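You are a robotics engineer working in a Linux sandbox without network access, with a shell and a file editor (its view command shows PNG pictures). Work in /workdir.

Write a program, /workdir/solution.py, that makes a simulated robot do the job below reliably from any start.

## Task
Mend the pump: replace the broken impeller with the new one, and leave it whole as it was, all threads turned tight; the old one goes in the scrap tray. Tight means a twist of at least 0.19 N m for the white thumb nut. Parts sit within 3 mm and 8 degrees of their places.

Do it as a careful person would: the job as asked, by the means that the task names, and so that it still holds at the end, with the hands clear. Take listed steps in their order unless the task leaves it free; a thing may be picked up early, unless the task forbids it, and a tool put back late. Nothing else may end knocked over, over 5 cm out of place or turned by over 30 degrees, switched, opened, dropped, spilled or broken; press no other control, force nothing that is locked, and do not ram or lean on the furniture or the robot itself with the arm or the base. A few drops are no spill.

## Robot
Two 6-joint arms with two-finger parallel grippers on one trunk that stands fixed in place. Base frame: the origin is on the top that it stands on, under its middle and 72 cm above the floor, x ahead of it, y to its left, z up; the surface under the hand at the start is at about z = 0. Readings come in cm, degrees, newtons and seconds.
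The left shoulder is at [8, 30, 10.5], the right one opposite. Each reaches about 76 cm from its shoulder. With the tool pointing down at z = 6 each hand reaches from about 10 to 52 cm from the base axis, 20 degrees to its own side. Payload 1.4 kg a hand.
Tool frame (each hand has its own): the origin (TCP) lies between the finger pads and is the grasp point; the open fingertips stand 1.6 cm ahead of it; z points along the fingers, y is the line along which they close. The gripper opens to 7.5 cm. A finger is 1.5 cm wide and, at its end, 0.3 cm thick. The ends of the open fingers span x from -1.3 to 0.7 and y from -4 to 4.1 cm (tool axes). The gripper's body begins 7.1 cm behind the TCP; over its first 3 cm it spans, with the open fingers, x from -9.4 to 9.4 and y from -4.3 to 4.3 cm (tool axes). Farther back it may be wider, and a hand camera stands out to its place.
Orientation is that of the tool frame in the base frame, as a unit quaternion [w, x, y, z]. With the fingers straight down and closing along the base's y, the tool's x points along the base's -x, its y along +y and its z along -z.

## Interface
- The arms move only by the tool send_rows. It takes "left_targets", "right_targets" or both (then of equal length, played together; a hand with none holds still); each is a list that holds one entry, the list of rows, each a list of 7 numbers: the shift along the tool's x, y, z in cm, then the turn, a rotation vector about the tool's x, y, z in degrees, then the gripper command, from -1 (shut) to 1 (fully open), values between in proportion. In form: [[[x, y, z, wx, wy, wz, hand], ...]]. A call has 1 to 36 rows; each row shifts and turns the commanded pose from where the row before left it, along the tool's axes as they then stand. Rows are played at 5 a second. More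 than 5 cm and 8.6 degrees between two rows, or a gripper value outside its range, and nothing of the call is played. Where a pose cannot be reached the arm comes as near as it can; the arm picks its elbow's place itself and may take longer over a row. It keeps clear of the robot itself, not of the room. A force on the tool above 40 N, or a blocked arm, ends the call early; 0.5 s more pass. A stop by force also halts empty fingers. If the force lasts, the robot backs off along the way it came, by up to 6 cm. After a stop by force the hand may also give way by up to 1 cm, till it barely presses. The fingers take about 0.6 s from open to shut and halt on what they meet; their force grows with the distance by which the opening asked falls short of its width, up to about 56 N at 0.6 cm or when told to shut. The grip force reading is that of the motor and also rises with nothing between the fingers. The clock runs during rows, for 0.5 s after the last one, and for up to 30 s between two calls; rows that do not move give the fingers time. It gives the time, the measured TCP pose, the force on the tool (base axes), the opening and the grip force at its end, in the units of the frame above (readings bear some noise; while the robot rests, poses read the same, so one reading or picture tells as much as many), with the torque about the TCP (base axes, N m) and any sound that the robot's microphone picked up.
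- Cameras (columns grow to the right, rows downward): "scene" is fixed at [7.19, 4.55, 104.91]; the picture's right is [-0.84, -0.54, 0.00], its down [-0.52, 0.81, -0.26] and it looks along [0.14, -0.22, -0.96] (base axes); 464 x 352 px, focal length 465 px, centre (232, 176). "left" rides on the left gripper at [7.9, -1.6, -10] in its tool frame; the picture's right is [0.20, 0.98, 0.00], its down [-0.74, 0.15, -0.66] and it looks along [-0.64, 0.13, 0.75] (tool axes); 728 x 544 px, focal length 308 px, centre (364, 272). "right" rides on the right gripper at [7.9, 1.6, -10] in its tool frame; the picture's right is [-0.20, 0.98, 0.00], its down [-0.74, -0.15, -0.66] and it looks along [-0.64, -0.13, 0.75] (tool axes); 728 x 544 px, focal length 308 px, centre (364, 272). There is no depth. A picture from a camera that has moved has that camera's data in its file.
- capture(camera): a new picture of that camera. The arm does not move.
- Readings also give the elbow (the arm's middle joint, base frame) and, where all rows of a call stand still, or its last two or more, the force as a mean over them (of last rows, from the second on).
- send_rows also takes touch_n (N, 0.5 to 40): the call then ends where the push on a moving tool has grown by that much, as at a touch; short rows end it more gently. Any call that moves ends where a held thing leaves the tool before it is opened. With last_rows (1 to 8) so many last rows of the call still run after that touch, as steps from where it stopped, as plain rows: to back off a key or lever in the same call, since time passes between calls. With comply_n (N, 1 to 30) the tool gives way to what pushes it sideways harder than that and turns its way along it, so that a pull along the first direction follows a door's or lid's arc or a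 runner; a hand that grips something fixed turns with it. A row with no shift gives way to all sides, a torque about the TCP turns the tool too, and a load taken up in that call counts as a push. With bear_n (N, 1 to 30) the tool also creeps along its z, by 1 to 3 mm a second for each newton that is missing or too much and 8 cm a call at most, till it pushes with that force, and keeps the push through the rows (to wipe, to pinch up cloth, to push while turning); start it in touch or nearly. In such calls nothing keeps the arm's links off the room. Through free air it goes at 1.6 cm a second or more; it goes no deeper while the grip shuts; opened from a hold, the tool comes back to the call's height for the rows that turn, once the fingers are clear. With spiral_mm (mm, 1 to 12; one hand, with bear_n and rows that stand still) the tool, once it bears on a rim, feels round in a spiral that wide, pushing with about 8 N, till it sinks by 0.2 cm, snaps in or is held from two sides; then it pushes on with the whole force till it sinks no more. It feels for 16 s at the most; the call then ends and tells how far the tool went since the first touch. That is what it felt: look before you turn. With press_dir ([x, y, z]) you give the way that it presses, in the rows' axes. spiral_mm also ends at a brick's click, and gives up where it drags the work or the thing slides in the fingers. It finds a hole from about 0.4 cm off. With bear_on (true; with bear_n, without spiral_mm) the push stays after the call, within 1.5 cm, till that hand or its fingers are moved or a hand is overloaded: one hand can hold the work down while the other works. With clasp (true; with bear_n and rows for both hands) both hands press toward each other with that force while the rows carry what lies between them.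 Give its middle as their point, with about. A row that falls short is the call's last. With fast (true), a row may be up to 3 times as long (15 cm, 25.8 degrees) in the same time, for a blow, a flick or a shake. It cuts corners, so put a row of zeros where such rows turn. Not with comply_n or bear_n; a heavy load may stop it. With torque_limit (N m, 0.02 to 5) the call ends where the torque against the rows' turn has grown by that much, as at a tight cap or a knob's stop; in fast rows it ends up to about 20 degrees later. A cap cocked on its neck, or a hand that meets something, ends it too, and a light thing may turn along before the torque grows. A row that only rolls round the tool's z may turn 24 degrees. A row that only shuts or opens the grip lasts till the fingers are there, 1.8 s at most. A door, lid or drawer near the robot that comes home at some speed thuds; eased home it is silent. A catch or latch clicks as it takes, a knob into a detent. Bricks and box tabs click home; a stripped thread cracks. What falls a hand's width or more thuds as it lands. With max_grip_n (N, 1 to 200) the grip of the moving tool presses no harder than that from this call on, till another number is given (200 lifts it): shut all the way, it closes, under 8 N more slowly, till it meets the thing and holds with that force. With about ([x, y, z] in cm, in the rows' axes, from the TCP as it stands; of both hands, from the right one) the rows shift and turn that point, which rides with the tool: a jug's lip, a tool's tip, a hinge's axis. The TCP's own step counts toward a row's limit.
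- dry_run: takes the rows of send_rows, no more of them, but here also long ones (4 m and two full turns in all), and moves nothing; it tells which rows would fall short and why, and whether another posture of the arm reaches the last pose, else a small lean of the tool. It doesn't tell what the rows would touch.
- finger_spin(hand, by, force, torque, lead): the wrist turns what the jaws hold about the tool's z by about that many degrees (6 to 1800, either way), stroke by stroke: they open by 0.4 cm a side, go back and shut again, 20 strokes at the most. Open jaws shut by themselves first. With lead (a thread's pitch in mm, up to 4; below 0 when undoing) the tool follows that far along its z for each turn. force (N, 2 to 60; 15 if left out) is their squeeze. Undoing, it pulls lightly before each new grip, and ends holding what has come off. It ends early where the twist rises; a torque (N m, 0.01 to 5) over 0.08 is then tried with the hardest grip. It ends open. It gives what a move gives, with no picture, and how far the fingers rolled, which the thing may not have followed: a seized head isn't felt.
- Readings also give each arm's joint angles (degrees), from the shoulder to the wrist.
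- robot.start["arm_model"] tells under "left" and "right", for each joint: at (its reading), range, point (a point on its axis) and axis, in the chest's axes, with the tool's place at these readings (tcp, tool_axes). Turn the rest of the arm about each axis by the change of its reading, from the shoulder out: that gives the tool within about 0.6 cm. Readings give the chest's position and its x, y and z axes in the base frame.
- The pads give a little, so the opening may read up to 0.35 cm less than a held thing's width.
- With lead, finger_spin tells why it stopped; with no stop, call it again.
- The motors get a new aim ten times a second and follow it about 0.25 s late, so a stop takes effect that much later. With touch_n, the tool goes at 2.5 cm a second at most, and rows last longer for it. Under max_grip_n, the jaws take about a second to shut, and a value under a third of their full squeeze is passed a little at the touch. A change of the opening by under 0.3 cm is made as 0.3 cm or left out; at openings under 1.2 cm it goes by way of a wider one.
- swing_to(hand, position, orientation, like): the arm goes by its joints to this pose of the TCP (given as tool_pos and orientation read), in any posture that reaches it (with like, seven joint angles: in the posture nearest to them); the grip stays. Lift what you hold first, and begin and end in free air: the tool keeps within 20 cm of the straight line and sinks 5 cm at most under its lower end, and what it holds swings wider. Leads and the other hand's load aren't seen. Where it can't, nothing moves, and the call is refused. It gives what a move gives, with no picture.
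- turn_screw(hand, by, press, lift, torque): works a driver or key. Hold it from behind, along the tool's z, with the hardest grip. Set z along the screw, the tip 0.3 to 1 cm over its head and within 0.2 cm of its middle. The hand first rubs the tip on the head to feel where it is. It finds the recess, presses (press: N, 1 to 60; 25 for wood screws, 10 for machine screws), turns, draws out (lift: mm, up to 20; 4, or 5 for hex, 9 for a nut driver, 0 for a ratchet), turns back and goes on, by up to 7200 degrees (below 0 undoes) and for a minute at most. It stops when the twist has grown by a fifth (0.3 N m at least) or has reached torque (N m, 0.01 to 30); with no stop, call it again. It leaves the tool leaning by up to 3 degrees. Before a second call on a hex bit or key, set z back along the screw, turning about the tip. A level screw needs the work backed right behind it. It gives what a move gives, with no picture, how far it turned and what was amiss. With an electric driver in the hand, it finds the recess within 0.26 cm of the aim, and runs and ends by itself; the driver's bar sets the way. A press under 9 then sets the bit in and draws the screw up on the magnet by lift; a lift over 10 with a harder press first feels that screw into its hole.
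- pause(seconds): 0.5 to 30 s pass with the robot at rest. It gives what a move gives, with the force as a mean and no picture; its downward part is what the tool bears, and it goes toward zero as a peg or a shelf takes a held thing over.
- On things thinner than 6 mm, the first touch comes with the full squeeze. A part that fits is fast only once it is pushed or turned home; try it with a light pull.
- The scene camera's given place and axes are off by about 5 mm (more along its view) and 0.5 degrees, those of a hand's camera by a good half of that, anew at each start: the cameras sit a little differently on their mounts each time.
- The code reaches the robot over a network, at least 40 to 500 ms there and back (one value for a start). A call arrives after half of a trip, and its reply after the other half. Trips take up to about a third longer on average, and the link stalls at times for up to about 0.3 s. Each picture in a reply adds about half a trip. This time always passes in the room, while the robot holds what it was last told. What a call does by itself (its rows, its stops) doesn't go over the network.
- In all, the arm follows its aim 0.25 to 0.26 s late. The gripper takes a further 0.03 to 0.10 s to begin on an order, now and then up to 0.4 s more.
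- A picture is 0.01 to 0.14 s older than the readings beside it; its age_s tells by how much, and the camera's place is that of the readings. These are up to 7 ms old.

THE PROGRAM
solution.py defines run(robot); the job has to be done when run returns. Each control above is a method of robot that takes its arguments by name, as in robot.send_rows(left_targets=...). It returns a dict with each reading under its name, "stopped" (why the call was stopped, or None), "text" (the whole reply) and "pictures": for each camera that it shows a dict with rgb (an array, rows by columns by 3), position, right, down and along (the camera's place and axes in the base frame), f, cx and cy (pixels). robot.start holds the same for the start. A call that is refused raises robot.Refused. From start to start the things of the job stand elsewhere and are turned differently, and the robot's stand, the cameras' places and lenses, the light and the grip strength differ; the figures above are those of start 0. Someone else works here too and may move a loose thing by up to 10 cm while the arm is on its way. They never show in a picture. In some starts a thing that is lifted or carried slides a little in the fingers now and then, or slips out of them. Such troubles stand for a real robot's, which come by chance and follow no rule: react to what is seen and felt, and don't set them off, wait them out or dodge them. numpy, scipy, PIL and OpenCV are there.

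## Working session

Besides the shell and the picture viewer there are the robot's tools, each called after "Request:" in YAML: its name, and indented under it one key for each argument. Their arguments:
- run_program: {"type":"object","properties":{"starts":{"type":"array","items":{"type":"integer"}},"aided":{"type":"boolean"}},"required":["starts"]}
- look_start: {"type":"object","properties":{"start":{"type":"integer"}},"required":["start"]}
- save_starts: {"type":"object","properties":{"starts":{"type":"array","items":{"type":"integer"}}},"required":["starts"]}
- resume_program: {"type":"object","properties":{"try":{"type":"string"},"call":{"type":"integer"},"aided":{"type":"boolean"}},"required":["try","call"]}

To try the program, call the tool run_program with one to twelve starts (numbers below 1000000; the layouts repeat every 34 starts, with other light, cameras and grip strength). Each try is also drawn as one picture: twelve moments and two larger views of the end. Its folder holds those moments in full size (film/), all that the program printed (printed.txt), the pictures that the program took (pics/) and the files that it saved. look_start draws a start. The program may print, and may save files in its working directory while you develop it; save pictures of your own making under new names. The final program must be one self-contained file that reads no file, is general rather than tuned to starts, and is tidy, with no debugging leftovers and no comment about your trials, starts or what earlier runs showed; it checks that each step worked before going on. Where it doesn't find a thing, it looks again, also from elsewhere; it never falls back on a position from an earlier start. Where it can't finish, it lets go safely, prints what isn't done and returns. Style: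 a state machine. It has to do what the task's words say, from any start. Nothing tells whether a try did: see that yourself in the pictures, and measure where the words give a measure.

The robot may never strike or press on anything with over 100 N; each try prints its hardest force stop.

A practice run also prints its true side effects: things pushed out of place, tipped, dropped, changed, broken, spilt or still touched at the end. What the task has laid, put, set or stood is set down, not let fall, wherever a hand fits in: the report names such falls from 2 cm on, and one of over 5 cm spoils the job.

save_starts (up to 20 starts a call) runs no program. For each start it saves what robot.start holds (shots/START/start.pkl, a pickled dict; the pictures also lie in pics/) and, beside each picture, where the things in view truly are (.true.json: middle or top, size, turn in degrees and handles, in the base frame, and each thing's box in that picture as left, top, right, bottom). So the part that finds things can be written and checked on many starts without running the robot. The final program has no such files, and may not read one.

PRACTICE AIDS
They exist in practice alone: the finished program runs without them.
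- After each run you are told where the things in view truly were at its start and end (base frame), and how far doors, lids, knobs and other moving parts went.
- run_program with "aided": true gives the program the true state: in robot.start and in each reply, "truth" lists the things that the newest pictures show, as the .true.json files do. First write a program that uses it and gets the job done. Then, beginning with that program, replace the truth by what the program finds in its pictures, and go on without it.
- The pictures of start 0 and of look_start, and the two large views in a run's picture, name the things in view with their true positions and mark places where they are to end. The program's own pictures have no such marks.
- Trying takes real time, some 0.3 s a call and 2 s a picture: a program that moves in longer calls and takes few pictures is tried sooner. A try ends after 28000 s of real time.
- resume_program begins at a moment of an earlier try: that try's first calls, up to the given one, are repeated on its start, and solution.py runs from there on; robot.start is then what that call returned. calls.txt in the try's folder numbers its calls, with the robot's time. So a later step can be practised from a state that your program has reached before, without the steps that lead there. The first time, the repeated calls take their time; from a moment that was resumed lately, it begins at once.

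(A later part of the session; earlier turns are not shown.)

```bash
cd /workdir
cat src/a_geometry.py src/c_shapes.py src/d_arm.py src/e_bench.py
```

```text
from contextlib import contextmanager, suppress
from functools import cached_property
from itertools import islice, product, takewhile
from typing import NamedTuple

import cv2
import numpy as np
from scipy.spatial.distance import cdist
from scipy.spatial.transform import Rotation


# ---------------------------------------------------------------- geometry
# Lengths are in cm, angles in degrees, poses are 4 x 4 matrices.

def pose(position=(0, 0, 0), turn=(0, 0, 0)):
    """The pose with this position and this rotation vector."""
    T = np.eye(4)
    T[:3, :3] = Rotation.from_rotvec(np.radians(turn)).as_matrix()
    T[:3, 3] = position
    return T


def upright(x, y, z, yaw=0.0):
    return pose((x, y, z), (0, 0, yaw))


def inv(T):
    out = np.eye(4)
    out[:3, :3] = T[:3, :3].T
    out[:3, 3] = -T[:3, :3].T @ T[:3, 3]
    return out


def apply(T, points):
    return np.asarray(points, float) @ T[:3, :3].T + T[:3, 3]


def turn_of(T):
    return np.degrees(Rotation.from_matrix(T[:3, :3]).as_rotvec())


def yaw_of(T):
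    return float(np.degrees(np.arctan2(T[1, 0] - T[0, 1], T[0, 0] + T[1, 1])))


def tilt_of(T):
    return float(np.degrees(np.arccos(np.clip(T[2, 2], -1, 1))))


def wrap(angle, period=360.0):
    return (angle + period / 2) % period - period / 2


def bearing(vector):
    return float(np.degrees(np.arctan2(vector[1], vector[0])))


def polar(radius, angle):
    return radius * np.array([np.cos(np.radians(angle)), np.sin(np.radians(angle))])


def shifted(T, shift):
    """T moved along the base's axes."""
    return pose(shift) @ T


def displaced(T, step, about):
    """T shifted by step[:3] and turned by step[3:], in the base's axes, about one of its own points."""
    point = apply(T, about)
    return pose(point + step[:3], step[3:]) @ pose(-point) @ T


def displacement(A, B, about):
    """The step by which A is displaced to B."""
    return np.concatenate([apply(B, about) - apply(A, about), turn_of(B @ inv(A))])


def offset(A, B):
    """Shift and turn that take A to B, in A's axes."""
    D = inv(A) @ B
    return np.concatenate([D[:3, 3], turn_of(D)])


def norm(vector):
    return float(np.linalg.norm(vector))


FLIP = pose(turn=(0, 180, 0))


def pointing_down(x, y, z, yaw):
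    """A tool pose with the fingers down; the hand's camera looks out along the bearing yaw."""
    return upright(x, y, z, yaw) @ FLIP


def leaning(lean):
    """The tool leaning out by this angle, with its pads round the z axis and its tips at z = 0."""
    c, s = polar(1, lean)
    return pose((-0.1 * c - 1.1 * s, 0, 1.6 * c + max(0.6 * s, -0.45 * s)), (0, -lean, 0)) @ FLIP


def gripping(x, y, z, yaw, lean=15):
    """A tool pose with the pads round the upright line (x, y) and the tips at height z.

    The usual lean keeps the fingers' slanted backs clear of the pump and eases the wrist.
    """
    return upright(x, y, z, yaw) @ leaning(lean)


LEANING = gripping(0, 0, 0, 0)


def downward(tool):
    """A step down, across the fingers."""
    step = tool[:3, 2] * tool[2, 2] - (0, 0, 1)
    return 0.75 * step / norm(step)


# ---------------------------------------------------------------- the shapes of the things
# Each part has its origin under its middle. The pump's origin is on the table, under its shaft.

STUDS = [polar(5.4, angle) for angle in (90, 210, 330)]
RIM, COVER_SEAT, NUT_SEAT, CAP_SEAT, IMPELLER_SEAT = 7.82, 7.9, 8.5, 9.5, 6.5

FINGER_EDGES = [  # of the open right hand, as its camera sees them; the left is its mirror image
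    ((0.69, -5.59, -4.08), (0.68, -4.44, -1.36), 21), ((0.60, -4.28, -0.19), (0.62, -3.99, 1.29), 6),
    ((0.46, -4.05, 1.70), (0.59, -3.78, 1.44), 3), ((0.41, -3.74, 1.49), (-0.11, -3.73, 1.45), 3),
    ((-0.60, -3.71, 1.30), (-4.04, -3.92, -2.33), 26), ((-4.76, 3.97, -3.11), (-0.72, 3.76, 1.37), 34),
    ((-0.30, 3.82, 1.65), (0.34, 3.83, 1.63), 3), ((0.59, 3.92, 1.42), (0.54, 4.06, 1.65), 3),
    ((0.54, 4.11, 1.21), (0.55, 4.37, -0.27), 6), ((0.57, 4.62, -1.42), (0.56, 6.04, -4.82), 29)]


def finger_outline(mirror):
    shape = Outline()
    for a, b, count in FINGER_EDGES:
        shape.line(np.multiply(a, (1, mirror, 1)), np.multiply(b, (1, mirror, 1)), count)
    return shape


def finger_points(gap):
    """Points on the fingers at this opening, in the tool's axes."""
    return np.array([(x, side * (gap / 2 + y), z) for z, thick in ((1.6, 0.35), (0.5, 0.6), (-1, 0.9), (-3.5, 1.9))
                     for x in np.linspace(0.95 * z - 2.1, 0.6, 3) for y in (0, thick) for side in (-1, 1)])


def hand_points():
    """Points on the outside of the hand, its camera and its wrist, in the tool's axes."""
    body = [(x, y, -7.1) for x in np.linspace(-9.4, 3, 7) for y in np.linspace(-4.5, 4.5, 5)]
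    camera = [(x, y, z) for x, z in ((6, -8), (9.5, -8.4), (11, -10.5), (8, -13)) for y in (-3.7, -1.2, 1.2, 3.7)]
    wrist = [(-9, y, -14) for y in (-4, 0, 4)]
    return np.array(body + camera + wrist, float)


HAND = hand_points()


def nut_outline():
    shape = Outline(1.0, (0, 1.5)).ring((0, 0, 1.5), 1.26, 30).ring((0, 0, 1.5), 0.29, 10)  # top and hole
    shape.ring((0, 0, 0.48), 1.26, 26).pillar(0, 0, 1.27, 0.5, 1.45, 3)  # grip
    return shape.ring((0, 0, 0), 0.65, 16).ring((0, 0, 0), 0.29, 10).pillar(0, 0, 0.65, 0.04, 0.45, 2)  # neck


def cap_outline():
    shape = Outline(0.75, (0,)).ring((0, 0, 1.5), 0.67, 24).ring((0, 0, 0.02), 0.85, 28).ring((0, 0, 0.02), 0.3, 12)
    return shape.pillar(0, 0, 0.84, 0.06, 1.25, 7).solid(0, 0, 0.62, 1.2, 1.46)


def impeller_outline(vanes):
    shape = Outline(1.5).ring((0, 0, 0.3), 2.9, 60).solid(0, 0, 0.85, 0, 1.4)  # disc
    shape.ring((0, 0, 3), 0.89, 20).ring((0, 0, 3), 0.42, 10).pillar(0, 0, 0.89, 1.4, 2.9, 6)  # hub
    vane = Outline()
    for y in (-0.13, 0.13):
        vane.line((1.0, y, 1.13), (2.8, y, 1.05), 6)
    for place in turned(vanes):
        shape.join(vane, place)
    return shape


def cover_outline():
    shape = Outline(1.5).ring((0, 0, 4.18), 1.73, 30).ring((0, 0, 4.18), 1.37, 30)  # spout
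    third = Outline().ring((0, 0, 0.58), 4.1, 20, (15, 105)).ring((5.4, 0, 0.58), 0.365, 8)  # rim and lug
    for y in (-0.91, 0.91):
        third.line((4.1, y, 0.58), (6.3, y, 0.58), 8)
    third.line((6.3, -0.91, 0.58), (6.3, 0.91, 0.58), 5).solid(4.6, 0, 0.9, 0, 0.5).solid(5.5, 0, 0.9, 0, 0.5)
    for place in turned(map(bearing, STUDS)):
        shape.join(third, place)
    return shape.solid(0, 0, 4.04, 0, 0.55).solid(0, 0, 1.68, 0, 4.12)


def body_outline(uncovered):
    shape = Outline(8.0).box(-8.4, 8.4, -6.67, 6.67, 0.75, 0.5)  # base plate
    third = Outline().solid(5.3, 0, 0.95, 6.6, 7.75)
    if uncovered:  # the housing's rim, its lugs and their studs
        z = RIM
        shape.ring((0, 0, z), 3.5, 54)
        third.ring((0, 0, z), 4.06, 14, (19, 101)).pillar(5.4, 0, 0.3, 8.0, 8.9, 3)
        for way in (-1, 1):
            third.line((4, 1.15 * way, z), (5.78, 0.87 * way, z), 7)
            third.line((5.78, 0.87 * way, z), (6.27, 0.38 * way, z), 2)
        third.line((6.27, -0.38, z), (6.27, 0.38, z), 2)
    for place in turned(map(bearing, STUDS)):
        shape.join(third, place)
    return shape.solid(0, 0, 3.95, 5, 7.75).solid(4.5, 0, 3.2, 0, 5).solid(0, 0, 0.4, 7, 10.3)


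def leaflet_outline():
    """The leaflet stands on its lower edge, along y, and leans away along x."""
    sheet = Outline().line((0, -21, 0), (0, 21, 0), 70).line((29.7, -21, 0), (29.7, 21, 0), 20)
    for y in (-21, 21):
        sheet.line((0, y, 0), (29.7, y, 0), 24)
    sheet.box(1.5, 11.8, -19.7, -6.9, 0, 0.6)  # a dark panel printed on it
    return Outline().join(sheet, pose((0, 0, 0.2), (0, -62, 0)))


# ---------------------------------------------------------------- an arm

class Trouble(Exception):
    """A step did not work."""


class Moved(Trouble):
    """The pump or a tray is not where it was."""


class Arm:
    """One arm. Its methods take true poses; pictures of level things correct its readings."""

    JOINTS = (0, 1, 3, 4, 5, 6)
    STIFFNESS = 26.0  # N for each cm that the command lies beyond the tool

    def __init__(self, robot, side):
        self.robot, self.side = robot, side
        self.mirror = 1 if side == "right" else -1
        model = robot.start["arm_model"][side]
        chest = np.array(robot.start["chest position"], float)
        self.home = np.array(model["at"], float)[list(self.JOINTS)]
        self.limits = np.array(model["range"], float)[list(self.JOINTS)]
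        self.axes = np.array(model["axis"], float)[list(self.JOINTS)]
        self.pivots = np.array(model["point"], float)[list(self.JOINTS)] + chest
        turn = Rotation.from_matrix(np.array(model["tool_axes"], float).T).as_rotvec()
        self.home_tool = pose(chest + model["tcp"], np.degrees(turn))
        self.base = self.pivots[0, :2]
        self.errors = np.zeros(12)  # each joint's offset, and its sag under the hand's weight
        self.sightings = []
        ahead = pointing_down(*(self.base + (34, 0)), 11.4, 0)
        self.datum = self.influence(self.solve(ahead), ahead[:3, 3]) * np.c_[[1, 1, 0, 0, 0, 0]]
        self.heard = ""
        self.note(robot.start)
        self.command = self.read.copy()
        self.hand = 1.0
        self.given_mount = inv(self.read) @ camera_pose(robot.start["pictures"][side])
        self.mount = self.given_mount  # the camera's pose on the hand,
        self.checked = False           # and whether that has been measured

    # ---- readings and kinematics

    def note(self, reply):
        self.reply = reply
        w, x, y, z = reply[self.side + "_orientation"]
        self.read = pose(reply[self.side + "_tool_pos"], np.degrees(Rotation.from_quat([x, y, z, w]).as_rotvec()))
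        self.joints = np.array(reply[self.side + "_joint angles"], float)[list(self.JOINTS)]
        self.gap = reply[self.side + "_finger_gap"]
        self.force = np.array(reply[self.side + "_force"], float)
        self.torque = np.array(reply[self.side + "_wrist_torque"], float)
        self.heard += str(reply.get("heard", ""))
        return reply

    def chain(self, joints):
        """The tool's pose, and the joints' axes and pivots, at these joint angles."""
        T, axes, pivots = np.eye(4), [], []
        for axis, pivot, angle in zip(self.axes, self.pivots, joints - self.home):
            axes.append(T[:3, :3] @ axis)
            pivots.append(apply(T, pivot))
            T = T @ pose(pivot, axis * angle) @ pose(-pivot)
        return T @ self.home_tool, np.array(axes), np.array(pivots)

    def influence(self, joints, point):
        """How a point on the tool shifts and turns for each unit of self.errors."""
        tool, axes, pivots = self.chain(joints)
        motion = np.vstack([np.radians(np.cross(axes, point - pivots)).T, axes.T])
        load = (np.cross(apply(tool, (-3, 0, -11)) - pivots, (0, 0, -1)) * axes).sum(1) / 30
        return np.hstack([motion, motion * load])

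    def sensitivity(self, joints, point):
        """The same as against the readings, whose x and y are right with the hand straight ahead."""
        return self.influence(joints, point) - self.datum

    def correction(self, joints):
        """What takes a read pose to the true one at these joint angles."""
        tcp = self.chain(joints)[0][:3, 3]
        error = self.sensitivity(joints, tcp) @ self.errors
        return pose(tcp + error[:3], error[3:]) @ pose(-tcp)

    @property
    def tool(self):
        return self.correction(self.joints) @ self.read

    def solve(self, target):
        """The joint angles, elbow up, whose reading is the target; None if out of reach."""
        wrist = apply(target, (-4.3, 0, -13))[:2] - self.base
        swing = bearing(wrist) * self.axes[0, 2]
        roll = wrap(bearing(wrist) - bearing(-target[:2, 0]))
        joints = np.array([swing, 2.0 * (norm(wrist) - 27), 90 - 1.5 * (norm(wrist) - 30), 75, 90, roll])
        for _ in range(25):
            tool, axes, pivots = self.chain(joints)
            error = np.concatenate([target[:3, 3] - tool[:3, 3], turn_of(target @ inv(tool))])
            if norm(error) < 0.01:
                return joints
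            motion = np.vstack([np.radians(np.cross(axes, tool[:3, 3] - pivots)).T, axes.T])
            step = np.linalg.solve(motion.T @ motion + 1e-4 * np.eye(6), motion.T @ error)
            joints = joints + step * min(1.0, 20 / np.abs(step).max())
        return None

    def as_read(self, target):
        """The reading at which the tool truly is at the target, and its joint angles."""
        joints = self.solve(target)
        if joints is None:
            return inv(self.correction(self.joints)) @ target, None
        goal = inv(self.correction(joints)) @ target
        return goal, self.solve(goal)

    def attains(self, target, margin):
        """The joint angles at a true pose; None unless they keep this far from their stops."""
        joints = self.as_read(target)[1]
        if joints is None or np.minimum(joints - self.limits[:, 0], self.limits[:, 1] - joints).min() < margin:
            return None
        return joints

    def body(self, joints):
        """Spheres (x, y, z, radius) that take in the arm and its hand, all but the fingers."""
        tool, _, pivots = self.chain(joints)
        pieces = ((np.linspace(pivots[1], pivots[2], 5), 4.0), (np.linspace(pivots[2], pivots[3], 9), np.linspace(6, 4.5, 9)),
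                  (pivots[4:], 6.0), (apply(tool, HAND), 1.5))
        return np.vstack([np.insert(points, 3, radius, axis=1) for points, radius in pieces])

    def learn(self, view, outline, place, floor, anchored=False):
        """Fit the joints' errors to all sightings of things that stand level on a floor of known height.

        Anchored sightings are all of one thing in one place. Corrects the view, and gives the place anew.
        """
        middle = pose(outline.middle)
        noise = np.array([0.12, 0.12, 0.06 + 0.2 / outline.size, 2.2 / outline.size, 2.2 / outline.size, 0.5])
        weights = np.array([anchored, anchored, 1, 1, 1, anchored]) / noise
        self.sightings.append((view.joints, inv(view.correction) @ place @ middle, floor + middle[2, 3], weights))
        rows = [np.diag(1 / np.array([1.5] * 6 + [0.2, 1.0, 1.5, 1.5, 0.7, 0.3] + [3.0, 3.0, 6.0]))]
        values = [np.zeros(15)]
        for joints, seen, height, weights in self.sightings:
            first = self.sightings[0][1] if weights[0] else seen
            level = upright(*first[:2, 3], height, yaw_of(first))
            slope = np.hstack([self.sensitivity(joints, seen[:3, 3]), -np.eye(6)[:, [0, 1, 5]]])
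            rows.append(slope * weights[:, None])
            values.append(np.concatenate([(level - seen)[:3, 3], turn_of(level @ inv(seen))]) * weights)
        self.errors = np.linalg.lstsq(np.vstack(rows), np.concatenate(values), rcond=None)[0][:12]
        change = self.correction(view.joints) @ inv(view.correction)
        view.camera, view.tool, view.correction = change @ view.camera, change @ view.tool, change @ view.correction
< truncated lines 357-429 >
...'t, take up the command from the reading."""
        lag = offset(self.read, self.command)
        if norm(lag[:3]) > 1.0 or norm(lag[3:]) > 3.0:
            log("trim", lag)
            self.command = self.read.copy()

    @property
    def aim(self):
        """The true pose that the present command stands for."""
        return self.correction(self.joints) @ self.command

    def settle(self, target, within=0.06, lean=0.7, tries=6):
        """Correct the command until the tool rests at the target."""
        for _ in range(tries):
            error = offset(self.tool, target)
            away = target[:3, 3] - self.tool[:3, 3]
            if norm(away[:2]) < within and abs(away[2]) < 2 * within and norm(error[3:]) < lean:
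                break
            aim = self.aim @ pose(0.7 * error[:3], 0.5 * error[3:])
            if norm((aim - self.tool)[:3, 3]) > 2.2 or self.go(aim, 3):
                raise Trouble(f"the {self.side} hand is held up")


# ---------------------------------------------------------------- the bench

class Part:
    """A loose part: its looks, how it is gripped and fitted, and where it is."""

    def __init__(self, name, outline, seat, radius, height, width, hold, entry, inside, period, yaws=(0,), tilts=(0,), warmth=0):
        self.name, self.outline = name, outline
        self.seat = seat      # its pose in the pump
        self.radius, self.height = radius, height
        self.width = width    # of the piece that the fingers grip
        self.hold = hold      # the height of the fingertips over its foot
        self.entry = entry    # how far over its seat it meets its stud or shaft,
        self.inside = inside  # and under which height it counts as on it
        self.period = period  # the turn after which it fits again
        self.yaws = yaws      # the turns at which it looks different
        self.tilts = tilts    # those at which it may come to rest after a fall
        self.warmth = warmth  # by how much its colour is warmer or colder than the table's, at the least
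        self.small = radius < 2
        self.leeway = (1, 1, 0.05, 0.3, 0.3, 10) if self.small else (1, 1, 0.3, 1.5, 1.5, 5)  # for fits on a floor
        self.fitted = True
        self.missed = False   # the fingers or the camera did not find it there
        self.proud = 0.0      # how far it was seen to stand over its seat
        self.undone = 0.0     # how far a nut is turned off its seat
        self.berth = None     # the spot on the table that is kept free for it
        self.place = None     # its pose while it lies on the bench
        self.lost = False     # it is not at that place, and has to be looked for
        self.fallen = False   # it may lie there any way up
        self.gripped = None   # its pose in the tool's axes as it was gripped,
        self.held = None      # and as it was last seen there
        self.misjudged = 0.0  # how much higher it sits in the fingers than pictures show

    @property
    def spot(self):
        return apply(self.place, self.outline.middle)[:2]

    @property
    def standing(self):
        return tilt_of(self.place) < 30

    def lowest(self, place):
        return float(min(apply(place, self.outline.points)[:, 2].min(), place[2, 3]))

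    def attitudes(self, tilt):
        """The poses in which it lies on a floor at this tilt, with its middle over the origin."""
        yaws = range(0, 360, 20) if 0 < tilt < 180 else yaw_of(self.place) + np.array(self.yaws)
        places = [turn @ pose(turn=(0, tilt, 0)) @ pose(-self.outline.middle) for turn in turned(yaws)]
        return [shifted(place, (0, 0, -self.lowest(place))) for place in places]

    def grasp(self, yaw, lift=0.0):
        """The tool pose at which it is gripped where it stands, or this far over that."""
        return self.place @ gripping(0, 0, self.hold + lift, yaw - yaw_of(self.place))


class Tray:
    """A square tray, known by its colour."""

    FLOOR = 0.4

    def __init__(self, name, height, coloured):
        self.name, self.height, self.coloured = name, height, coloured
        self.place = None

    def find(self, view):
        """Look in a picture for a square of the tray's colour with bare table round it; whether it was found."""
        def cells(xs, ys):
            return np.stack(np.meshgrid(np.arange(*xs, 0.5), np.arange(*ys, 0.5), [0.7 * self.height]), -1)[:, :, 0]

        spots = cells((-2, 55), (-64, 64))
        red, blue = view.hues(spots).transpose(2, 0, 1)
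        own = self.coloured(red, blue) & (np.linalg.norm(spots - view.eye, axis=2) < 1.8 * view.eye[2])
        evidence = np.where(own, 1.0, -1.0 * (red - blue > 0.4))
        matches = []
        for turn in turned(range(0, 90, 5)):
            beyond = outside_box(turn, cells((-12, 12.5), (-12, 12.5)), 7, 7)
            match = cv2.filter2D(evidence, -1, np.where(beyond < 0, 1.0, -1.0 * (beyond < 1.5))) / (beyond < 0).sum()
            matches.append((match.max(), shifted(turn, spots.reshape(-1, 3)[match.argmax()] * (1, 1, 0))))
        score, place = max(matches, key=lambda match: match[0])
        share = own[outside_box(place, spots, 7, 7) < 0].mean()
        log(self.name, (round(float(score), 2), round(float(share), 2), place))
        found = score > 0.58 and share > 0.38
        if found:
            self.place = place
        return found

    def holds(self, part):
        """Whether the part lies flat in the tray."""
        return outside_box(self.place, (*part.spot, 0), 4.5, 4.5) < 0 and tilt_of(part.place) < 10


def is_red(red, blue):
    return (red > 0.28) & (red + blue > 0.2)


def is_blue(red, blue):
    return (blue > 0) & (blue - red > 0.13) & (red < -0.08)


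class Bench:
    """What stands on the table, and the room that it leaves for a hand."""

    def __init__(self):
        self.pump = self.leaflet = self.shelf = None
        self.scrap = Tray("scrap tray", 2.5, is_red)
        self.spares = Tray("spares tray", 1.2, is_blue)
        self.nuts = [Part(f"thumb nut {k + 1}", nut_outline(), upright(*stud, NUT_SEAT), radius=1.3, height=1.5,
                          width=2.4, hold=0.45, entry=0.8, inside=0.7, period=30, tilts=(0, 38, 90, 180), warmth=-0.3)
                     for k, stud in enumerate(STUDS)]
        self.cover = Part("cover", cover_outline(), upright(0, 0, COVER_SEAT), radius=6.4, height=4.2,
                          width=3.4, hold=1.3, entry=1.4, inside=1.1, period=360, yaws=range(-60, 60, 5))
        self.cap = Part("cap", cap_outline(), upright(0, 0, CAP_SEAT), radius=0.9, height=1.5,
                        width=1.6, hold=0.3, entry=0.8, inside=0.5, period=360, tilts=(0, 90, 180), warmth=0.5)
        self.old, self.new = (Part(name, impeller_outline(vanes), upright(0, 0, IMPELLER_SEAT), radius=2.9, height=3.0,
                                   width=1.65, hold=1.6, entry=3.8, inside=3.5, period=60, yaws=yaws)
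                              for name, vanes, yaws in (("old impeller", (), (0,)),
                                                        ("new impeller", range(30, 360, 60), range(-30, 30, 10))))
        self.new.fitted = False
        self.parts = [*self.nuts, self.cover, self.cap, self.old, self.new]

    # ---- looks

    def pump_outline(self):
        shape = body_outline(not self.cover.fitted)
        for part in self.parts:
            if part.fitted:
                shape.join(part.outline, part.seat, edges=part is self.cover or part in self.nuts)
        return shape

    def find_pump(self, view):
        """Look for the pump in a picture of the whole table; whether it was found."""
        fits = view.hunt(self.pump_outline(), grid((12, 44), (-32, 32), 8), 8, turned(range(0, 360, 10)),
                         (1, 1, 0.5, 0.7, 0.7, 4), 12)
        log("scene pump", [(round(fit.score, 2), f6(fit.place)) for fit in fits[:1]])
        expected = bool(fits) and self.pump is not None and norm((fits[0].place - self.pump)[:2, 3]) < 12
        found = bool(fits) and fits[0].score > (0.38 if expected else 0.55)
        if found:
            self.pump = upright(*fits[0].place[:2, 3], 0, yaw_of(fits[0].place))
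        return found

    def find_leaflet(self, view):
        """Look for the leaflet that stands behind the pump; whether it was found."""
        spots = [] if self.pump is None else grid((38, 62), self.pump[1, 3] + np.array([-9, 9]), 6)
        fits = view.hunt(leaflet_outline(), spots, 6, turned(range(-24, 25, 3)), (1, 1, 0.3, 0.5, 0.5, 3), 8)
        log("scene leaflet", [(round(fit.score, 2), f6(fit.place)) for fit in fits[:1]])
        found = bool(fits) and fits[0].score > 0.5
        if found:
            self.leaflet = upright(*fits[0].place[:2, 3], 0, yaw_of(fits[0].place))
        return found

    def hides(self, view, points):
        """Which of these points on the table the pump hides."""
        points, eye = (apply(inv(self.pump), p) for p in (points, view.eye))
        return behind_cylinders(points, eye, self.pump_outline().solids) & (points[:, 2] < 3)

    def is_part(self, view, part, fit):
        """Whether a fit is a good one of this part, rather than of another or of the table's grain."""
        middle = apply(fit.place, part.outline.middle)
        places = [(p, self.pump @ p.seat if p.fitted else p.place) for p in self.parts if p is not part and not p.lost]
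        if any(place is not None and norm(apply(place, p.outline.middle) - middle) < 1.5 for p, place in places):
            return False
        if fit.score < 0.55 or fit.count < 0.3 * len(part.outline.points) or view.filled(part.outline, fit.place) > 0.8:
            return False
        if part.small and self.hides(view, [middle])[0]:
            return False
        table = np.array([s for s in grid((2, 50), (-56, 56), 4) if self.elbow_room(s[:2]) > 0.5])
        table = table[view.shows(table)]
        if not part.warmth or len(table) < 3:
            return True
        face = [middle + view.camera[:3, :2] @ polar(share * part.radius, angle)
                for share in (0.4, 0.7) for angle in range(0, 360, 20)]
        warmer = view.hues(face) @ (1, -1) - np.percentile(view.hues(table) @ (1, -1), 75)
        log("  warmth", np.percentile(warmer, (20, 50, 80)).round(2))
        return np.mean(warmer / part.warmth > 1) > 0.2  # glare and shade hide the colour of the rest

    # ---- room

    def place_shelf(self):
        """A shelf overhangs the table to the left of the job's things; work out its near corner from them."""
        marks = ((self.leaflet, (-22.6, 36.5)), (self.spares.place, (0.7, 9.5)), (self.scrap.place, (1.5, 63.5)))
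        if self.spares.place is not None or self.scrap.place is not None:
            corners = [place[:2, 3] + step for place, step in marks if place is not None]
            self.shelf = np.array([*np.mean(corners, 0), 33.0])

    def shelf_room(self, spheres):
        return float((np.linalg.norm(np.maximum(self.shelf - spheres[:, :3], 0), axis=1) - spheres[:, 3]).min())

    def headroom(self, tool):
        """How far the hand's body stays from the table, the pump, the leaflet, the mast and the arms' feet."""
        points = apply(tool, HAND)
        pump = self.pump[:2, 3]
        towers = [((0, 0), 2.2, 100), ((0, 0), 5, 8), ((6, -30), 7.5, 14), ((6, 30), 7.5, 14),
                  (pump, 2.0, 12.1), (pump, 6.8, 10), (pump, 8.8, 7.5), (pump, 999, 0)]
        x, y, z = apply(inv(self.leaflet), points).T
        leaflet = np.maximum(0.47 * z - 0.88 * x, np.abs(y) - 21) - 0.5
        return float(min(clear_of(towers, points).min(), leaflet.min()))

    def snags(self, points, ignore, gap):
        """How many of these points come nearer than gap to anything that stands on the table."""
        solids = self.pump_outline().solid(0, -5, 1.3, 6, 8).solids
        towers = [(apply(self.pump, (x, y, 0))[:2], radius, top) for x, y, radius, _, top in solids] + [((0, 0), 5, 8)]
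        for part in self.parts:
            if part is not ignore and part.place is not None:
                towers += [(part.spot, part.radius, part.place[2, 3] + 1.3), (part.spot, part.width / 2, part.height)]
        close = clear_of(towers, points) < gap
        close |= (outside_box(self.pump, points, 8.4, 6.67) < gap) & (points[:, 2] < 0.75 + gap)
        for tray in (self.scrap, self.spares):
            close |= (np.abs(outside_box(tray.place, points, 6.8, 6.8)) < 0.5 + gap) & (points[:, 2] < tray.height + gap)
        return int(close.sum())

    def elbow_room(self, spot, ignore=None):
        """How far a spot on the table lies from everything that stands there or is to lie there."""
        boxes = [(self.leaflet @ pose((10, 0, 0)), 11, 22), (self.pump, 8.5, 7.5), (self.scrap.place, 7, 7),
                 (self.spares.place, 7, 7), (pose((6, -30, 0)), 6, 11), (pose((6, 30, 0)), 6, 11)]
        gaps = [norm(spot) - 6] + [outside_box(place, (*spot, 0), *halves) for place, *halves in boxes]
        for part in self.parts:
            taken = part.berth if part.place is None else part.spot
            if taken is not None and part is not ignore:
                gaps.append(norm(spot - taken) - part.radius)
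        return float(min(gaps))

    def floor(self, spot):
        """The height of what a part lies on at this spot."""
        point = (*spot[:2], 0)
        in_pump = apply(inv(self.pump), point)[:2]
        if min(norm(in_pump - stud) for stud in STUDS) < 0.6:
            return NUT_SEAT + 0.6
        if norm(in_pump) < 4:
            return NUT_SEAT if self.cover.fitted else IMPELLER_SEAT + 0.7 * (self.old.fitted or self.new.fitted)
        if any(outside_box(tray.place, point, 6.7, 6.7) < 0 for tray in (self.scrap, self.spares)):
            return Tray.FLOOR
        return 0.75 if outside_box(self.pump, point, 8.4, 6.67) < 0 else 0.0

    def passing_height(self, spot):
        """The height at which fingertips, or the foot of what they hold, pass over a spot."""
        return float(np.interp(norm(spot - self.pump[:2, 3]), (13, 19), (self.ceiling, 6.0)))

    @property
    def ceiling(self):
        return 13.5 if self.cover.fitted else 13.0


def clear_of(towers, points):
    """How far each point lies from the nearest of these upright cylinders (foot, radius, top)."""
    return np.min([np.maximum(np.linalg.norm(points[:, :2] - foot, axis=1) - radius, points[:, 2] - top)
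                   for foot, radius, top in towers], 0)


def apart(spheres, others):
    return float((cdist(spheres[:, :3], others[:, :3]) - spheres[:, 3:] - others[:, 3]).min(initial=99))


def outside_box(place, points, half_x, half_y):
    beyond = np.abs(apply(inv(place), points))[..., :2] - (half_x, half_y)
    return np.linalg.norm(np.maximum(beyond, 0), axis=-1) + np.minimum(beyond.max(-1), 0)


def levelled(place, height):
    """The upright pose with the same turn and the same point at this height."""
    x, y, z = apply(place, (0, 0, height))
    return upright(x, y, z - height, yaw_of(place))
```

```bash
cd /workdir && cat src/f1_mover.py src/f2_handler.py
```

```text
# ---------------------------------------------------------------- getting about

class Mover:
    """An arm at the bench: it finds its way between the things there, and keeps the pump in sight."""

    ROLLS = (0, 20, -20, 40, -40, 60, -60, 80, -80, 100, -100)

    def __init__(self, arm, bench):
        self.arm, self.bench = arm, bench
        self.load = None
        self.other = None  # the other arm, which is parked while this one works
        self.folded = tilt_of(arm.read @ FLIP) > 45
        self.parked = False
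        self.waiting = np.zeros((0, 4))  # the spheres that this arm takes up while the other one works

    @property
    def grip(self):
        """The upright frame between the fingertips."""
        return self.arm.tool @ inv(LEANING)

    @property
    def hang(self):
        """How far the load hangs under the fingertips."""
        return max(self.load.hold, -self.load.lowest(LEANING @ self.load.held)) if self.load else 0.0

    def outward(self, spot):
        return bearing(np.asarray(spot)[:2] - self.arm.base)

    # ---- reach

    def room(self, tool, obstacle):
        """How far the arm stays from the shelf, and from an obstacle, at a tool pose; below 0 if it cannot be there."""
        arm, bench = self.arm, self.bench
        joints = arm.attains(tool, 4) if bench.headroom(tool) > 1.0 else None
        if joints is None:
            return -9.0
        body = arm.body(joints)
        return min(bench.shelf_room(body), apart(body, obstacle))

    def is_free(self, tool):
        return self.room(tool, self.other.waiting) > 2.2

    def can_reach(self, spot, heights, yaw, lean=15):
        return all(self.is_free(gripping(*spot[:2], z, yaw, lean)) for z in heights)

    def best_yaw(self, spot, heights, rolls=ROLLS):
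        yaws = (self.outward(spot) + roll for roll in rolls)
        return next((yaw for yaw in yaws if self.can_reach(spot, heights, yaw)), None)

    def heights_at(self, spot, part):
        """The least and greatest height of the fingertips as they take or leave a part at this spot."""
        return self.bench.floor(spot) + part.hold, self.bench.passing_height(spot) + part.hold

    def reaches(self, spot, part):
        return self.best_yaw(spot, self.heights_at(spot, part)) is not None

    # ---- moving

    def check_grip(self):
        """Notice if the load is lost."""
        if self.load and self.arm.gap < self.load.width - 0.7:
            log("dropped", self.arm)
            part, self.load = self.load, None
            part.place = levelled(self.arm.tool @ part.held, 0)
            part.lost = part.fallen = True
            raise Trouble(f"the {part.name} slipped out of the fingers")

    def move(self, *steps, **options):
        """Play the steps; gives why it stopped, or None."""
        self.parked = False
        stop = self.arm.go(*steps, **options)
        self.check_grip()
        return stop

    def glide(self, *steps, **options):
        """Play steps that should meet nothing. What stops the left forearm is the shelf, nearer than was thought."""
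        stop = self.move(*steps, **options)
        if stop:
            if "forearm" in stop and self.arm.side == "left":
                self.bench.shelf = self.bench.shelf - (1, 1.5, 0)
            raise Trouble(f"the {self.arm.side} arm was stopped: {stop}")

    def route(self, ends, pull, sway, lateness):
        """Tool poses round the arm's foot, from one end (radius, bearing, roll, height) to the other.

        Midway they are drawn in by pull and swung forward by sway; the wrist rolls early or late.
        """
        change = ends[1] - ends[0]
        length = np.hypot(abs(change[0]) + 2 * pull, np.radians(abs(change[1]) + 2 * sway) * ends[0][0])
        path = []
        for t in np.linspace(0, 1, int(max(length / 2.5, abs(change[1] + change[2]) / 12)) + 2):
            radius, out, roll, z = ends[0] + change * (t, t, t ** lateness, t)
            out -= np.clip(out, -sway, sway) * np.sin(np.pi * t)
            spot = self.arm.base + polar(radius - pull * np.sin(np.pi * t), out)
            path.append(gripping(*spot, max(z, self.bench.passing_height(spot) + self.hang), out + roll))
        return path

    def best_route(self, target):
        """The plainest route over a tool pose that is free, or else the one that is most nearly so."""
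        ends, routes = [], []
        for grip in (self.grip, target @ inv(LEANING)):
            spot, out = grip[:2, 3], self.outward(grip[:3, 3])
            rolls = wrap(yaw_of(grip) - out) * np.linspace(1, 0, 7)
            yaw = self.best_yaw(spot, [self.bench.passing_height(spot) + self.hang], rolls)
            ends.append(np.array([norm(spot - self.arm.base), out, rolls[0] if yaw is None else yaw - out, grip[2, 3]]))
        for sway, lateness, pull in product((0, 20), (1, 0.5, 2), (0, 4, 8)):
            route = self.route(ends, pull, sway, lateness)
            routes.append((sum(not self.is_free(tool) for tool in route[1:-1]), route))
            if not routes[-1][0]:
                break
        log("route", (len(routes), min(blocked for blocked, _ in routes), ends)) if len(routes) > 1 else None
        return min(routes, key=lambda option: option[0])[1]

    def travel(self, target, rest=4):
        """Go up, across and down again to a tool pose."""
        path = self.best_route(target)
        self.glide(path[0], 1, *path[1:], 1, target, rest, shift=3.0, turn=14)
        self.arm.trim()
        if norm((self.arm.tool - target)[:3, 3]) > 2.5:
            raise Trouble(f"the {self.arm.side} arm was held up on its way")

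    @property
    def widest(self):
        """The farthest bearing to which the raised arm may swing out."""
        arm, bench = self.arm, self.bench
        for azimuth in range(30, -60, -5):
            ray = [(*(arm.base + polar(r, -azimuth * arm.mirror)), 37, 6) for r in range(0, 40, 2)]
            if bench.shelf is None or bench.shelf_room(np.array(ray)) > 3:
                break
        return -azimuth * arm.mirror

    def high_pose(self, inward=0, radius=17.0):
        """A pose with the hand high, turned in by this angle from the widest bearing."""
        yaw = np.clip(self.widest + inward * self.arm.mirror, -60, 60)
        return pointing_down(*(self.arm.base + polar(radius, yaw)), 15.0, yaw)

    def folded_pose(self, azimuth):
        """The arm folded as far as its readings allow, so that it passes under the shelf."""
        read = gripping(*(self.arm.base + polar(25.5, azimuth)), 11.2, azimuth, 56)
        return self.arm.correction(self.arm.solve(read)) @ read

    @property
    def rest_azimuth(self):
        """How far the folded arm swings out: not far under the shelf, where other things stand."""
        aside = self.bench.shelf[1] + 7 - self.arm.base[1] if self.arm.side == "left" else 99
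        return -self.arm.mirror * float(np.degrees(np.arcsin(np.clip(aside / 25, 0, 0.5))))

    def curve(self, start, end):
        """Tool poses from one to another, round the arm's foot; the arm swings early and stretches late."""
        first, last = (upright(*self.arm.base, 0, self.outward(tool[:3, 3])) for tool in (start, end))
        near = inv(first) @ start
        change, swing = offset(near, inv(last) @ end), yaw_of(last) - yaw_of(first)
        return [first @ upright(0, 0, 0, t * swing) @ near @ pose(t * t * change[:3], t * t * change[3:])
                for t in np.linspace(0, 1, int(abs(swing) / 7 + norm(change[:3]) / 4) + 2)[1:]]

    def swing_folded(self, azimuth):
        folded = self.folded_pose(self.outward(self.arm.tool[:3, 3]))
        self.folded = True
        self.glide(folded, *self.curve(folded, self.folded_pose(azimuth)), 2)
        self.arm.trim()

    def unfold(self):
        if self.folded:
            self.swing_folded(self.widest)
            self.glide(self.high_pose(), 2)
            self.folded = False

    def stand_by(self, inward=0, radius=17.0):
        """Take the hand to a high pose."""
        self.unfold()
        here, tool = self.arm.tool, self.high_pose(inward, radius)
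        if self.arm.sightings:
            self.travel(tool)
        else:
            self.glide(shifted(here, (0, 0, max(14.5 - here[2, 3], 0))), 1, tool, 4)

    def park(self):
        """Fold the arm, and swing it out of the other one's way."""
        if not self.parked:
            if not self.folded:
                self.stand_by()
            self.swing_folded(self.rest_azimuth)
            self.parked = True

    # ---- looking

    def check_camera(self):
        for inward, radius in ((0, 24), (15, 27), (30, 24), (45, 27)):
            if not self.arm.checked:
                self.arm.go(7.5)
                self.stand_by(inward, radius)
                self.arm.find_fingers()
        if not self.arm.checked:
            raise Trouble(f"the {self.arm.side} camera does not make out its fingers")

    def loaded(self, shape, view):
        """The pump's outline with the load in front of it."""
        if self.load:
            shape.join(self.load.outline, inv(self.bench.pump) @ view.tool @ self.load.held, edges=False)
        return shape

    def calibrate(self):
        """Learn the arm's errors, and the pump's place, from three views of the pump."""
        arm, bench = self.arm, self.bench
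        arm.sightings = []
        for rolls in ((0, 20, -20, 40, -40), (-70, -50, -30), (70, 50, 30)):
            yaw = self.best_yaw(bench.pump[:2, 3], [14], rolls)
            if yaw is None:
                continue
            self.travel(gripping(*bench.pump[:2, 3], 14, yaw), 6)
            view = arm.look()
            shape = self.loaded(bench.pump_outline(), view)
            fit = view.locate(shape, bench.pump, 0.75)
            log("first", view, fit)
            if fit.score > 0.6:
                bench.pump = levelled(arm.learn(view, shape, fit.place, 0, anchored=True), 9)
        if not arm.sightings:
            raise Moved(f"the {arm.side} camera does not find the pump")

    def see_pump(self, view=None, learn=False):
        """Update the pump's pose from a picture."""
        view, bench = view or self.arm.look(), self.bench
        shape = self.loaded(bench.pump_outline(), view)
        fit = view.locate(shape, bench.pump, 0.62)
        log("pump", view, fit)
        if fit.score < 0.52:
            raise Moved("the pump is not where it was")
        place = self.arm.learn(view, shape, fit.place, 0) if learn and fit.score > 0.7 else fit.place
        bench.pump = levelled(place, 9)

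    def see_load(self, view):
        """Update how the load sits in the fingers; whether that is still much as it was gripped."""
        part = self.load
        prior = view.tool @ part.gripped
        slides = [(0, 0, z, *(view.tool[:3, 1] * angle)) for z in np.arange(part.hold - part.height, 0.5, 0.3)
                  for angle in range(-30, 31, 5)]
        depths = view.depths(apply(prior, part.outline.middle), np.linspace(-0.5, 0.5, 5))
        firm = view.find(part.outline, prior, (0.4, 0.4, 0.4, 0.3, 0.3, 1), 10, depths)
        loose = view.find(part.outline, prior, (1, 1, 1, 8, 8, 8), 16, slides, 12)
        fit = loose if loose.support > firm.support + 0.08 else firm
        change = displacement(prior, fit.place, part.outline.middle)
        slid = fit is loose and (norm(change[:3]) > 0.8 or norm(change[3:5]) > max(4, 11 / part.outline.size))
        log("load", view, fit)
        log("slid" if slid else "  firm", (round(firm.support, 2), round(loose.support, 2), change))
        if fit.score > 0.4:
            sight = apply(fit.place, part.outline.middle) - view.eye
            part.held = inv(view.tool) @ shifted(fit.place, sight / sight[2] * part.misjudged)
        return fit.score > 0.4 and not slid

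    def check_load(self):
        """Take a picture in which the load has to sit as it was gripped."""
        view = self.arm.look()
        if not self.see_load(view):
            raise Trouble(f"the {self.load.name} has slid in the fingers")
        return view


# ---------------------------------------------------------------- loose parts

class Way(NamedTuple):
    """A way for the hand to a spot on the bench."""
    yaw: float
    lean: float
    start: np.ndarray  # a tool pose near the spot, at the usual lean
    snags: int

    def at(self, x, y, z):
        return gripping(x, y, z, self.yaw, self.lean)

    def about(self, part, lift=0.0):
        """The tool pose with the fingers round a part, however it lies, or this far over that."""
        x, y, z = apply(part.place, (0, 0, part.hold + 0.6))
        return self.at(x, y, max(z - 0.6, part.lowest(part.place) + 0.3) + lift)


class Handler(Mover):
    """It also finds, picks up and sets down the parts that lie on the bench."""

    # ---- finding

    def make_out(self, view, part, spots, spacing, tilts):
        """The best fit of a part near any of the spots, lying at any of the tilts; None if there is none."""
        fits = [fit for tilt in tilts
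                for fit in view.hunt(part.outline, spots, spacing, part.attitudes(tilt), part.leeway, 12, 3)]
        if part.small:
            fits = [view.find(part.outline, fit.place, (0.5, 0.5, 0.5, 0.3, 0.3, 10), 6,
                              view.depths(apply(fit.place, part.outline.middle), np.linspace(-0.6, 0.6, 5)))
                    for fit in fits if fit.support > 0.3]
        elif fits and fits[0].score < 0.7:
            propped = spread_over((0.3, 0.9, 1.5), range(-20, 21, 10), (-10, 0, 10))
            fits += [view.find(part.outline, fit.place, (3, 3, 1.5, 20, 20, 10), 40, propped, 8) for fit in fits[:7:3]]
        fits.sort(key=lambda fit: 0.25 * view.filled(part.outline, fit.place) - fit.support)
        log("  made out", [(round(f.support, 2), round(view.filled(part.outline, f.place), 2), round(tilt_of(f.place)), f.place[:2, 3].round(1)) for f in fits[:6]])
        return next((fit for fit in fits if self.bench.is_part(view, part, fit)), None)

    def see_part(self, part, close=False):
        """Update the pose of a part that lies under the hand. Which way up it lies shows better from afar than close."""
        arm, bench = self.arm, self.bench
        view, floor = arm.look(), bench.floor(part.spot)
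        if part.small:
            fit = view.find(part.outline, part.place, part.leeway, 50)
        else:
            fit = view.locate(part.outline, part.place, 0.68, part.yaws if part.period < 360 else (0,))
        if not bench.is_part(view, part, fit) or (part.fallen and part.small):
            tilts = sorted(part.tilts, key=lambda tilt: abs(tilt - tilt_of(part.place)))[:1 if close else None]
            fit = self.make_out(view, part, [np.array([*part.spot, floor])], 6, tilts)
        log(part.name, view, fit)
        if fit is None:
            part.lost = part.fallen = True
            raise Trouble(f"the {part.name} is not where it was")
        part.place = fit.place
        if not part.small and tilt_of(fit.place) < (5 if arm.sightings else 9) and bench.floor(part.spot) < 1:
            part.place = levelled(arm.learn(view, part.outline, fit.place, bench.floor(part.spot)), 1.5)

    def outlooks(self, centre, spots):
        """Tool poses to search round a centre from, each with how well it shows each of the spots."""
        arm = self.arm
        for radius, swing, roll, lean in product(range(16, 41, 6), range(-60, 61, 20), range(-100, 101, 50), (0, 15)):
            out = self.outward(centre) + swing
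            tool = gripping(*(arm.base + polar(radius, out)), 14, out + roll, lean)
            if abs(out) < 100 and self.is_free(tool):
                view = arm.prospect(tool)
                hidden = self.bench.hides(view, spots + (0, 0, 0.5))
                whole = np.all([view.shows(spots + (*polar(2, angle), 0.5)) for angle in range(0, 360, 90)], 0)
                yield tool, (whole & ~hidden) * np.interp(np.linalg.norm(spots - view.eye, axis=1), (25, 38), (1, 0))

    def search(self, part):
        """Look for a lost part, in the likeliest places first, till two pictures agree; whether it was found."""
        arm, bench = self.arm, self.bench
        spots = [spot for spot in grid((0, 52), (-62, 62), 4) if apply(inv(bench.leaflet), spot)[0] < 0]
        spots += [apply(bench.pump, (*spot, 0)) for spot in (*STUDS, (0, 0))]
        spots = np.array([(*spot[:2], bench.floor(spot)) for spot in spots])

        def around(centre, reach):
            return 1 / (1 + (np.linalg.norm(spots[:, :2] - centre[:2], axis=1) / reach) ** 3)

        odds, outlooks, finds = around(part.spot, 8), list(self.outlooks(part.spot, spots)), []
        arm.go(7.5)
        for _ in range(8):
            if not outlooks:
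                break
            tool, seen = max(outlooks, key=lambda outlook: odds @ outlook[1])
            outlooks = [outlook for outlook in outlooks if norm(((outlook[0] - tool) @ arm.mount)[:3, 3]) > 4]
            self.travel(tool)
            view = arm.look()
            fit = self.make_out(view, part, spots[seen > 0], 4, part.tilts)
            log("search", view, fit)
            odds *= 1 - 0.9 * seen
            if fit:
                middle = apply(fit.place, part.outline.middle)
                alike = [find for find in finds if norm(apply(find.place, part.outline.middle) - middle) < 1.8]
                finds = [*(alike or finds), fit]
                if alike:
                    break
                odds += 3 * odds.sum() * around(middle, 2)
        if finds:
            part.place, part.lost = best_of(finds).place, False
        return bool(finds)

    # ---- picking up

    def snags(self, tool, part):
        """How many points of the open hand would come close to other things than the part."""
        fingers, hand = apply(tool, finger_points(part.width + 2.6)), apply(tool, HAND)
        return self.bench.snags(fingers, part, 0.2) + self.bench.snags(hand, part, 1.5)

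    def pick_yaw(self, part, for_pump):
        """The yaw to grip a standing part at, such that the hand can also bring it to its seat; None if there is none."""
        spot, seat = part.spot, self.bench.pump @ part.seat
        low, high = self.heights_at(spot, part)
        options = []
        for roll in range(-100, 101, 10):
            yaw = self.outward(spot) + roll
            there = wrap(yaw + yaw_of(seat) - yaw_of(part.place) - self.outward(seat[:3, 3]), part.period)
            cost = roll ** 2 + for_pump * there ** 2 + 1e4 * self.snags(gripping(*spot, low, yaw), part)
            options.append((cost, yaw, self.outward(seat[:3, 3]) + there))
        at_seat = (seat[2, 3] + part.hold, self.bench.ceiling + part.hold) if for_pump and part.period == 360 else ()
        return next((yaw for _, yaw, there in sorted(options)
                     if self.can_reach(spot, (low, high), yaw) and self.can_reach(seat[:2, 3], at_seat, there)), None)

    def lies_as_thought(self, part, close=False):
        """See how a part lies; whether that is much as it was taken to lie."""
        spot, place = part.spot, part.place
        self.see_part(part, close)
        return norm(part.spot - spot) < 2.5 and tilt_of(inv(place) @ part.place) < 15

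    def approach(self, part, tool):
        self.arm.go(part.width + 2.6)
        self.travel(tool)
        return self.lies_as_thought(part)

    def shut_on(self, part, place):
        """Shut the fingers on a part that lies at this pose."""
        arm = self.arm
        arm.go(0.0, 2)
        log("shut", arm)
        part.missed, part.misjudged = abs(arm.gap - part.width) > 0.35, 0.0
        if part.missed:
            raise Trouble(f"the fingers did not get the {part.name}")
        part.held = inv(arm.tool) @ place
        part.held[1, 3] -= apply(part.held, (0, 0, part.hold + 0.6))[1]
        part.place, part.fitted, part.fallen, part.gripped, self.load = None, False, False, part.held, part

    def pick_up(self, part, for_pump=True):
        """Take a part up from where it lies, upright."""
        for _ in range(12):
            yaw = self.pick_yaw(part, for_pump) if part.standing else None
            hover = self.bench.floor(part.spot) + part.height + (1.8 if self.arm.sightings else 4)
            if yaw is None:
                self.retrieve(part)
            elif self.approach(part, gripping(*part.spot, hover, yaw)):
                break
        else:
            raise Trouble(f"the {part.name} does not stand still and upright")
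        self.glide(part.grasp(yaw, part.height + 1.2 - part.hold), 1, part.grasp(yaw, 0.6), 3, shift=1)
        self.see_part(part, close=True)
        if not part.standing:
            raise Trouble(f"the {part.name} has fallen over")
        self.arm.settle(part.grasp(yaw), 0.12, 1.0)
        self.shut_on(part, part.place)
        self.glide(shifted(self.arm.aim, (0, 0, 1.5)), 1, shift=0.75)

    def ways_to(self, spot, yaw, part):
        """The leans at which the hand can take or leave a part at this spot and yaw, each with a pose to come from."""
        low = self.heights_at(spot, part)[0]
        for start in (spot - polar(back, yaw) for back in (0, 4, 8, -4)):
            hover = max(self.bench.floor(start), self.bench.floor(spot)) + part.height + 2
            if self.can_reach(start, (hover, self.heights_at(start, part)[1]), yaw):
                return [Way(yaw, lean, gripping(*start, hover, yaw), self.snags(gripping(*spot, low + 0.2, yaw, lean), part))
                        for lean in range(-38, 43, 5) if self.can_reach(spot, (low, hover), yaw, lean)]
        return []

    def takes(self, part):
        """The ways in which the hand can take a part as it lies."""
        if 30 < tilt_of(part.place) < 150:
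            yaws = bearing(part.place[:2, 2]) + np.array([0, 180, -20, 20, 160, 200])
        else:
            yaws = self.outward(part.spot) + np.array(self.ROLLS)
        return [way for yaw in yaws for way in self.ways_to(part.spot, yaw, part)]

    def leaves(self, spot, part):
        """The ways in which the hand can leave a part at a spot, at the yaw that allows most."""
        choices = (self.ways_to(spot, self.outward(spot) + roll, part) for roll in (70, -70, 90, -90, 50, -50, 0))
        return max(([way for way in ways if not way.snags] for ways in choices), key=len)

    def retrieve(self, part):
        """Take up a part that has fallen over or lies awkwardly, and set it down as upright as the wrist allows."""
        arm, berth = self.arm, self.free_spot(part, leans=8 if part.standing else 15)

        def cost(ways):
            take, leave = ways
            tilt = tilt_of(leaning(leave.lean) @ inv(gripping(0, 0, 0, take.yaw, take.lean)) @ part.place)
            return tilt + 0.05 * abs(take.lean - 15) + 30 * take.snags

        take, leave = min(product(self.takes(part), self.leaves(berth, part)), key=cost, default=(None, None))
        if take is None:
            raise Trouble(f"the fingers do not get at the {part.name}")
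        log("retrieve", (take.yaw, take.lean, take.snags, leave.yaw, leave.lean, round(cost((take, leave))), berth))
        if not self.approach(part, take.start):
            return
        self.glide(take.about(part, part.height + 1.4), 1, take.about(part, 0.6), 3, shift=1)
        if not self.lies_as_thought(part, close=True):
            self.glide(take.about(part, part.height + 1.4), take.start, 1, shift=1)
            return
        arm.settle(take.about(part), 0.12, 1.0)
        clear = take.about(part, part.height + 1.7)
        self.shut_on(part, part.place)
        self.glide(clear, take.start, 1, shift=1)
        self.travel(leave.start, 1)
        self.glide(leave.at(*berth, part.height + 1.7), 1, leave.at(*berth, part.hold + 1.7), 2, shift=1)
        self.let_down(0.0)
        self.glide(part.width + 2.6, leave.start, 1)
        part.fallen, part.period = True, 30 if part.small else part.period

    # ---- setting down

    def free_spot(self, part, other=None, leans=0):
        """Keep a clear spot for a part that this arm reaches, best at so many leans, and also the other arm, if any."""
        bench, workers = self.bench, [self, other] if other else [self]
        pump = bench.pump[:2, 3]

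        def suits(spot):
            return (norm(spot - pump) > 13 and bench.elbow_room(spot, part) > part.radius + 0.5
                    and all(worker.reaches(spot, part) for worker in workers))

        def merit(spot):
            room = min(bench.elbow_room(spot, part) - max(part.radius, 2.5), 3.0) - 0.5 * max(16 - spot[0], 0)
            return room - 0.05 * norm(spot - pump) - 0.04 * max(abs(norm(spot - w.arm.base) - 31) for w in workers)

        def freedom(spot):
            return leans and min(len(self.leaves(spot, part)), leans)

        if part.berth is None or not suits(part.berth) or freedom(part.berth) < leans:
            spots = [spot[:2] for spot in grid((12, 47), (-46, 46), 1.5)]
            spots = [s for s in spots if norm(s - pump) > 14 and all(20 < norm(s - w.arm.base) < 48 for w in workers)]
            best = islice(filter(suits, sorted(spots, key=merit, reverse=True)), 0, 4 * leans + 1, 3)
            part.berth = max(best, key=freedom, default=None)
        if part.berth is None:
            raise Trouble(f"there is no room to lay down the {part.name}")
        return part.berth

    def hold_over(self, spot):
        """Carry the load over a spot; gives a picture from there."""
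        part = self.load
        yaw = self.best_yaw(spot, self.heights_at(spot, part))
        if yaw is None:
            raise Trouble(f"the place for the {part.name} is out of reach")
        self.travel(gripping(*spot, self.bench.floor(spot) + part.height + self.hang - part.hold + 1.0, yaw), 3)
        view = self.arm.look()
        self.see_load(view)
        return view

    def let_down(self, floor):
        """Lower the load till it touches the floor, let go and lift the hand."""
        part, arm = self.load, self.arm
        for _ in range(3):
            foot = part.lowest(arm.tool @ part.held) - floor
            stop = self.move(shifted(arm.aim, (0, 0, -max(foot, 0) - 0.8)), 2, shift=0.15, touch_n=6)
            log("touch", arm)
            if stop and part.lowest(arm.tool @ part.held) < floor + 0.7:
                break
        part.place, self.load = levelled(arm.tool @ part.held, part.outline.middle[2]), None
        part.place[2, 3] = np.clip(part.place[2, 3], floor - 0.25, floor + 0.25)
        arm.go(part.width + 1.6, 1, shifted(arm.aim, (0, 0, part.height - part.hold + 1.2)), 4, shift=1.5)

    def set_down(self, spot):
        """Stand the load, which is held over this spot, on it, and see that it is there."""
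        part, arm, floor = self.load, self.arm, self.bench.floor(spot)
        facing = yaw_of(arm.tool @ part.held)
        tools = (upright(*spot, floor, facing + roll) @ inv(part.held) for roll in self.ROLLS)
        level = next(filter(self.is_free, tools), None)
        if level is None:
            part.fallen = True
        else:
            self.glide(shifted(level, (0, 0, 1.2)), 1, shift=1)
        self.let_down(floor)
        self.see_part(part)

    def lay_down(self, other=None):
        """Set the load down on the table, where this arm and the other one, if any, can reach it."""
        spot = self.free_spot(self.load, other)
        self.hold_over(spot)
        self.set_down(spot)
```

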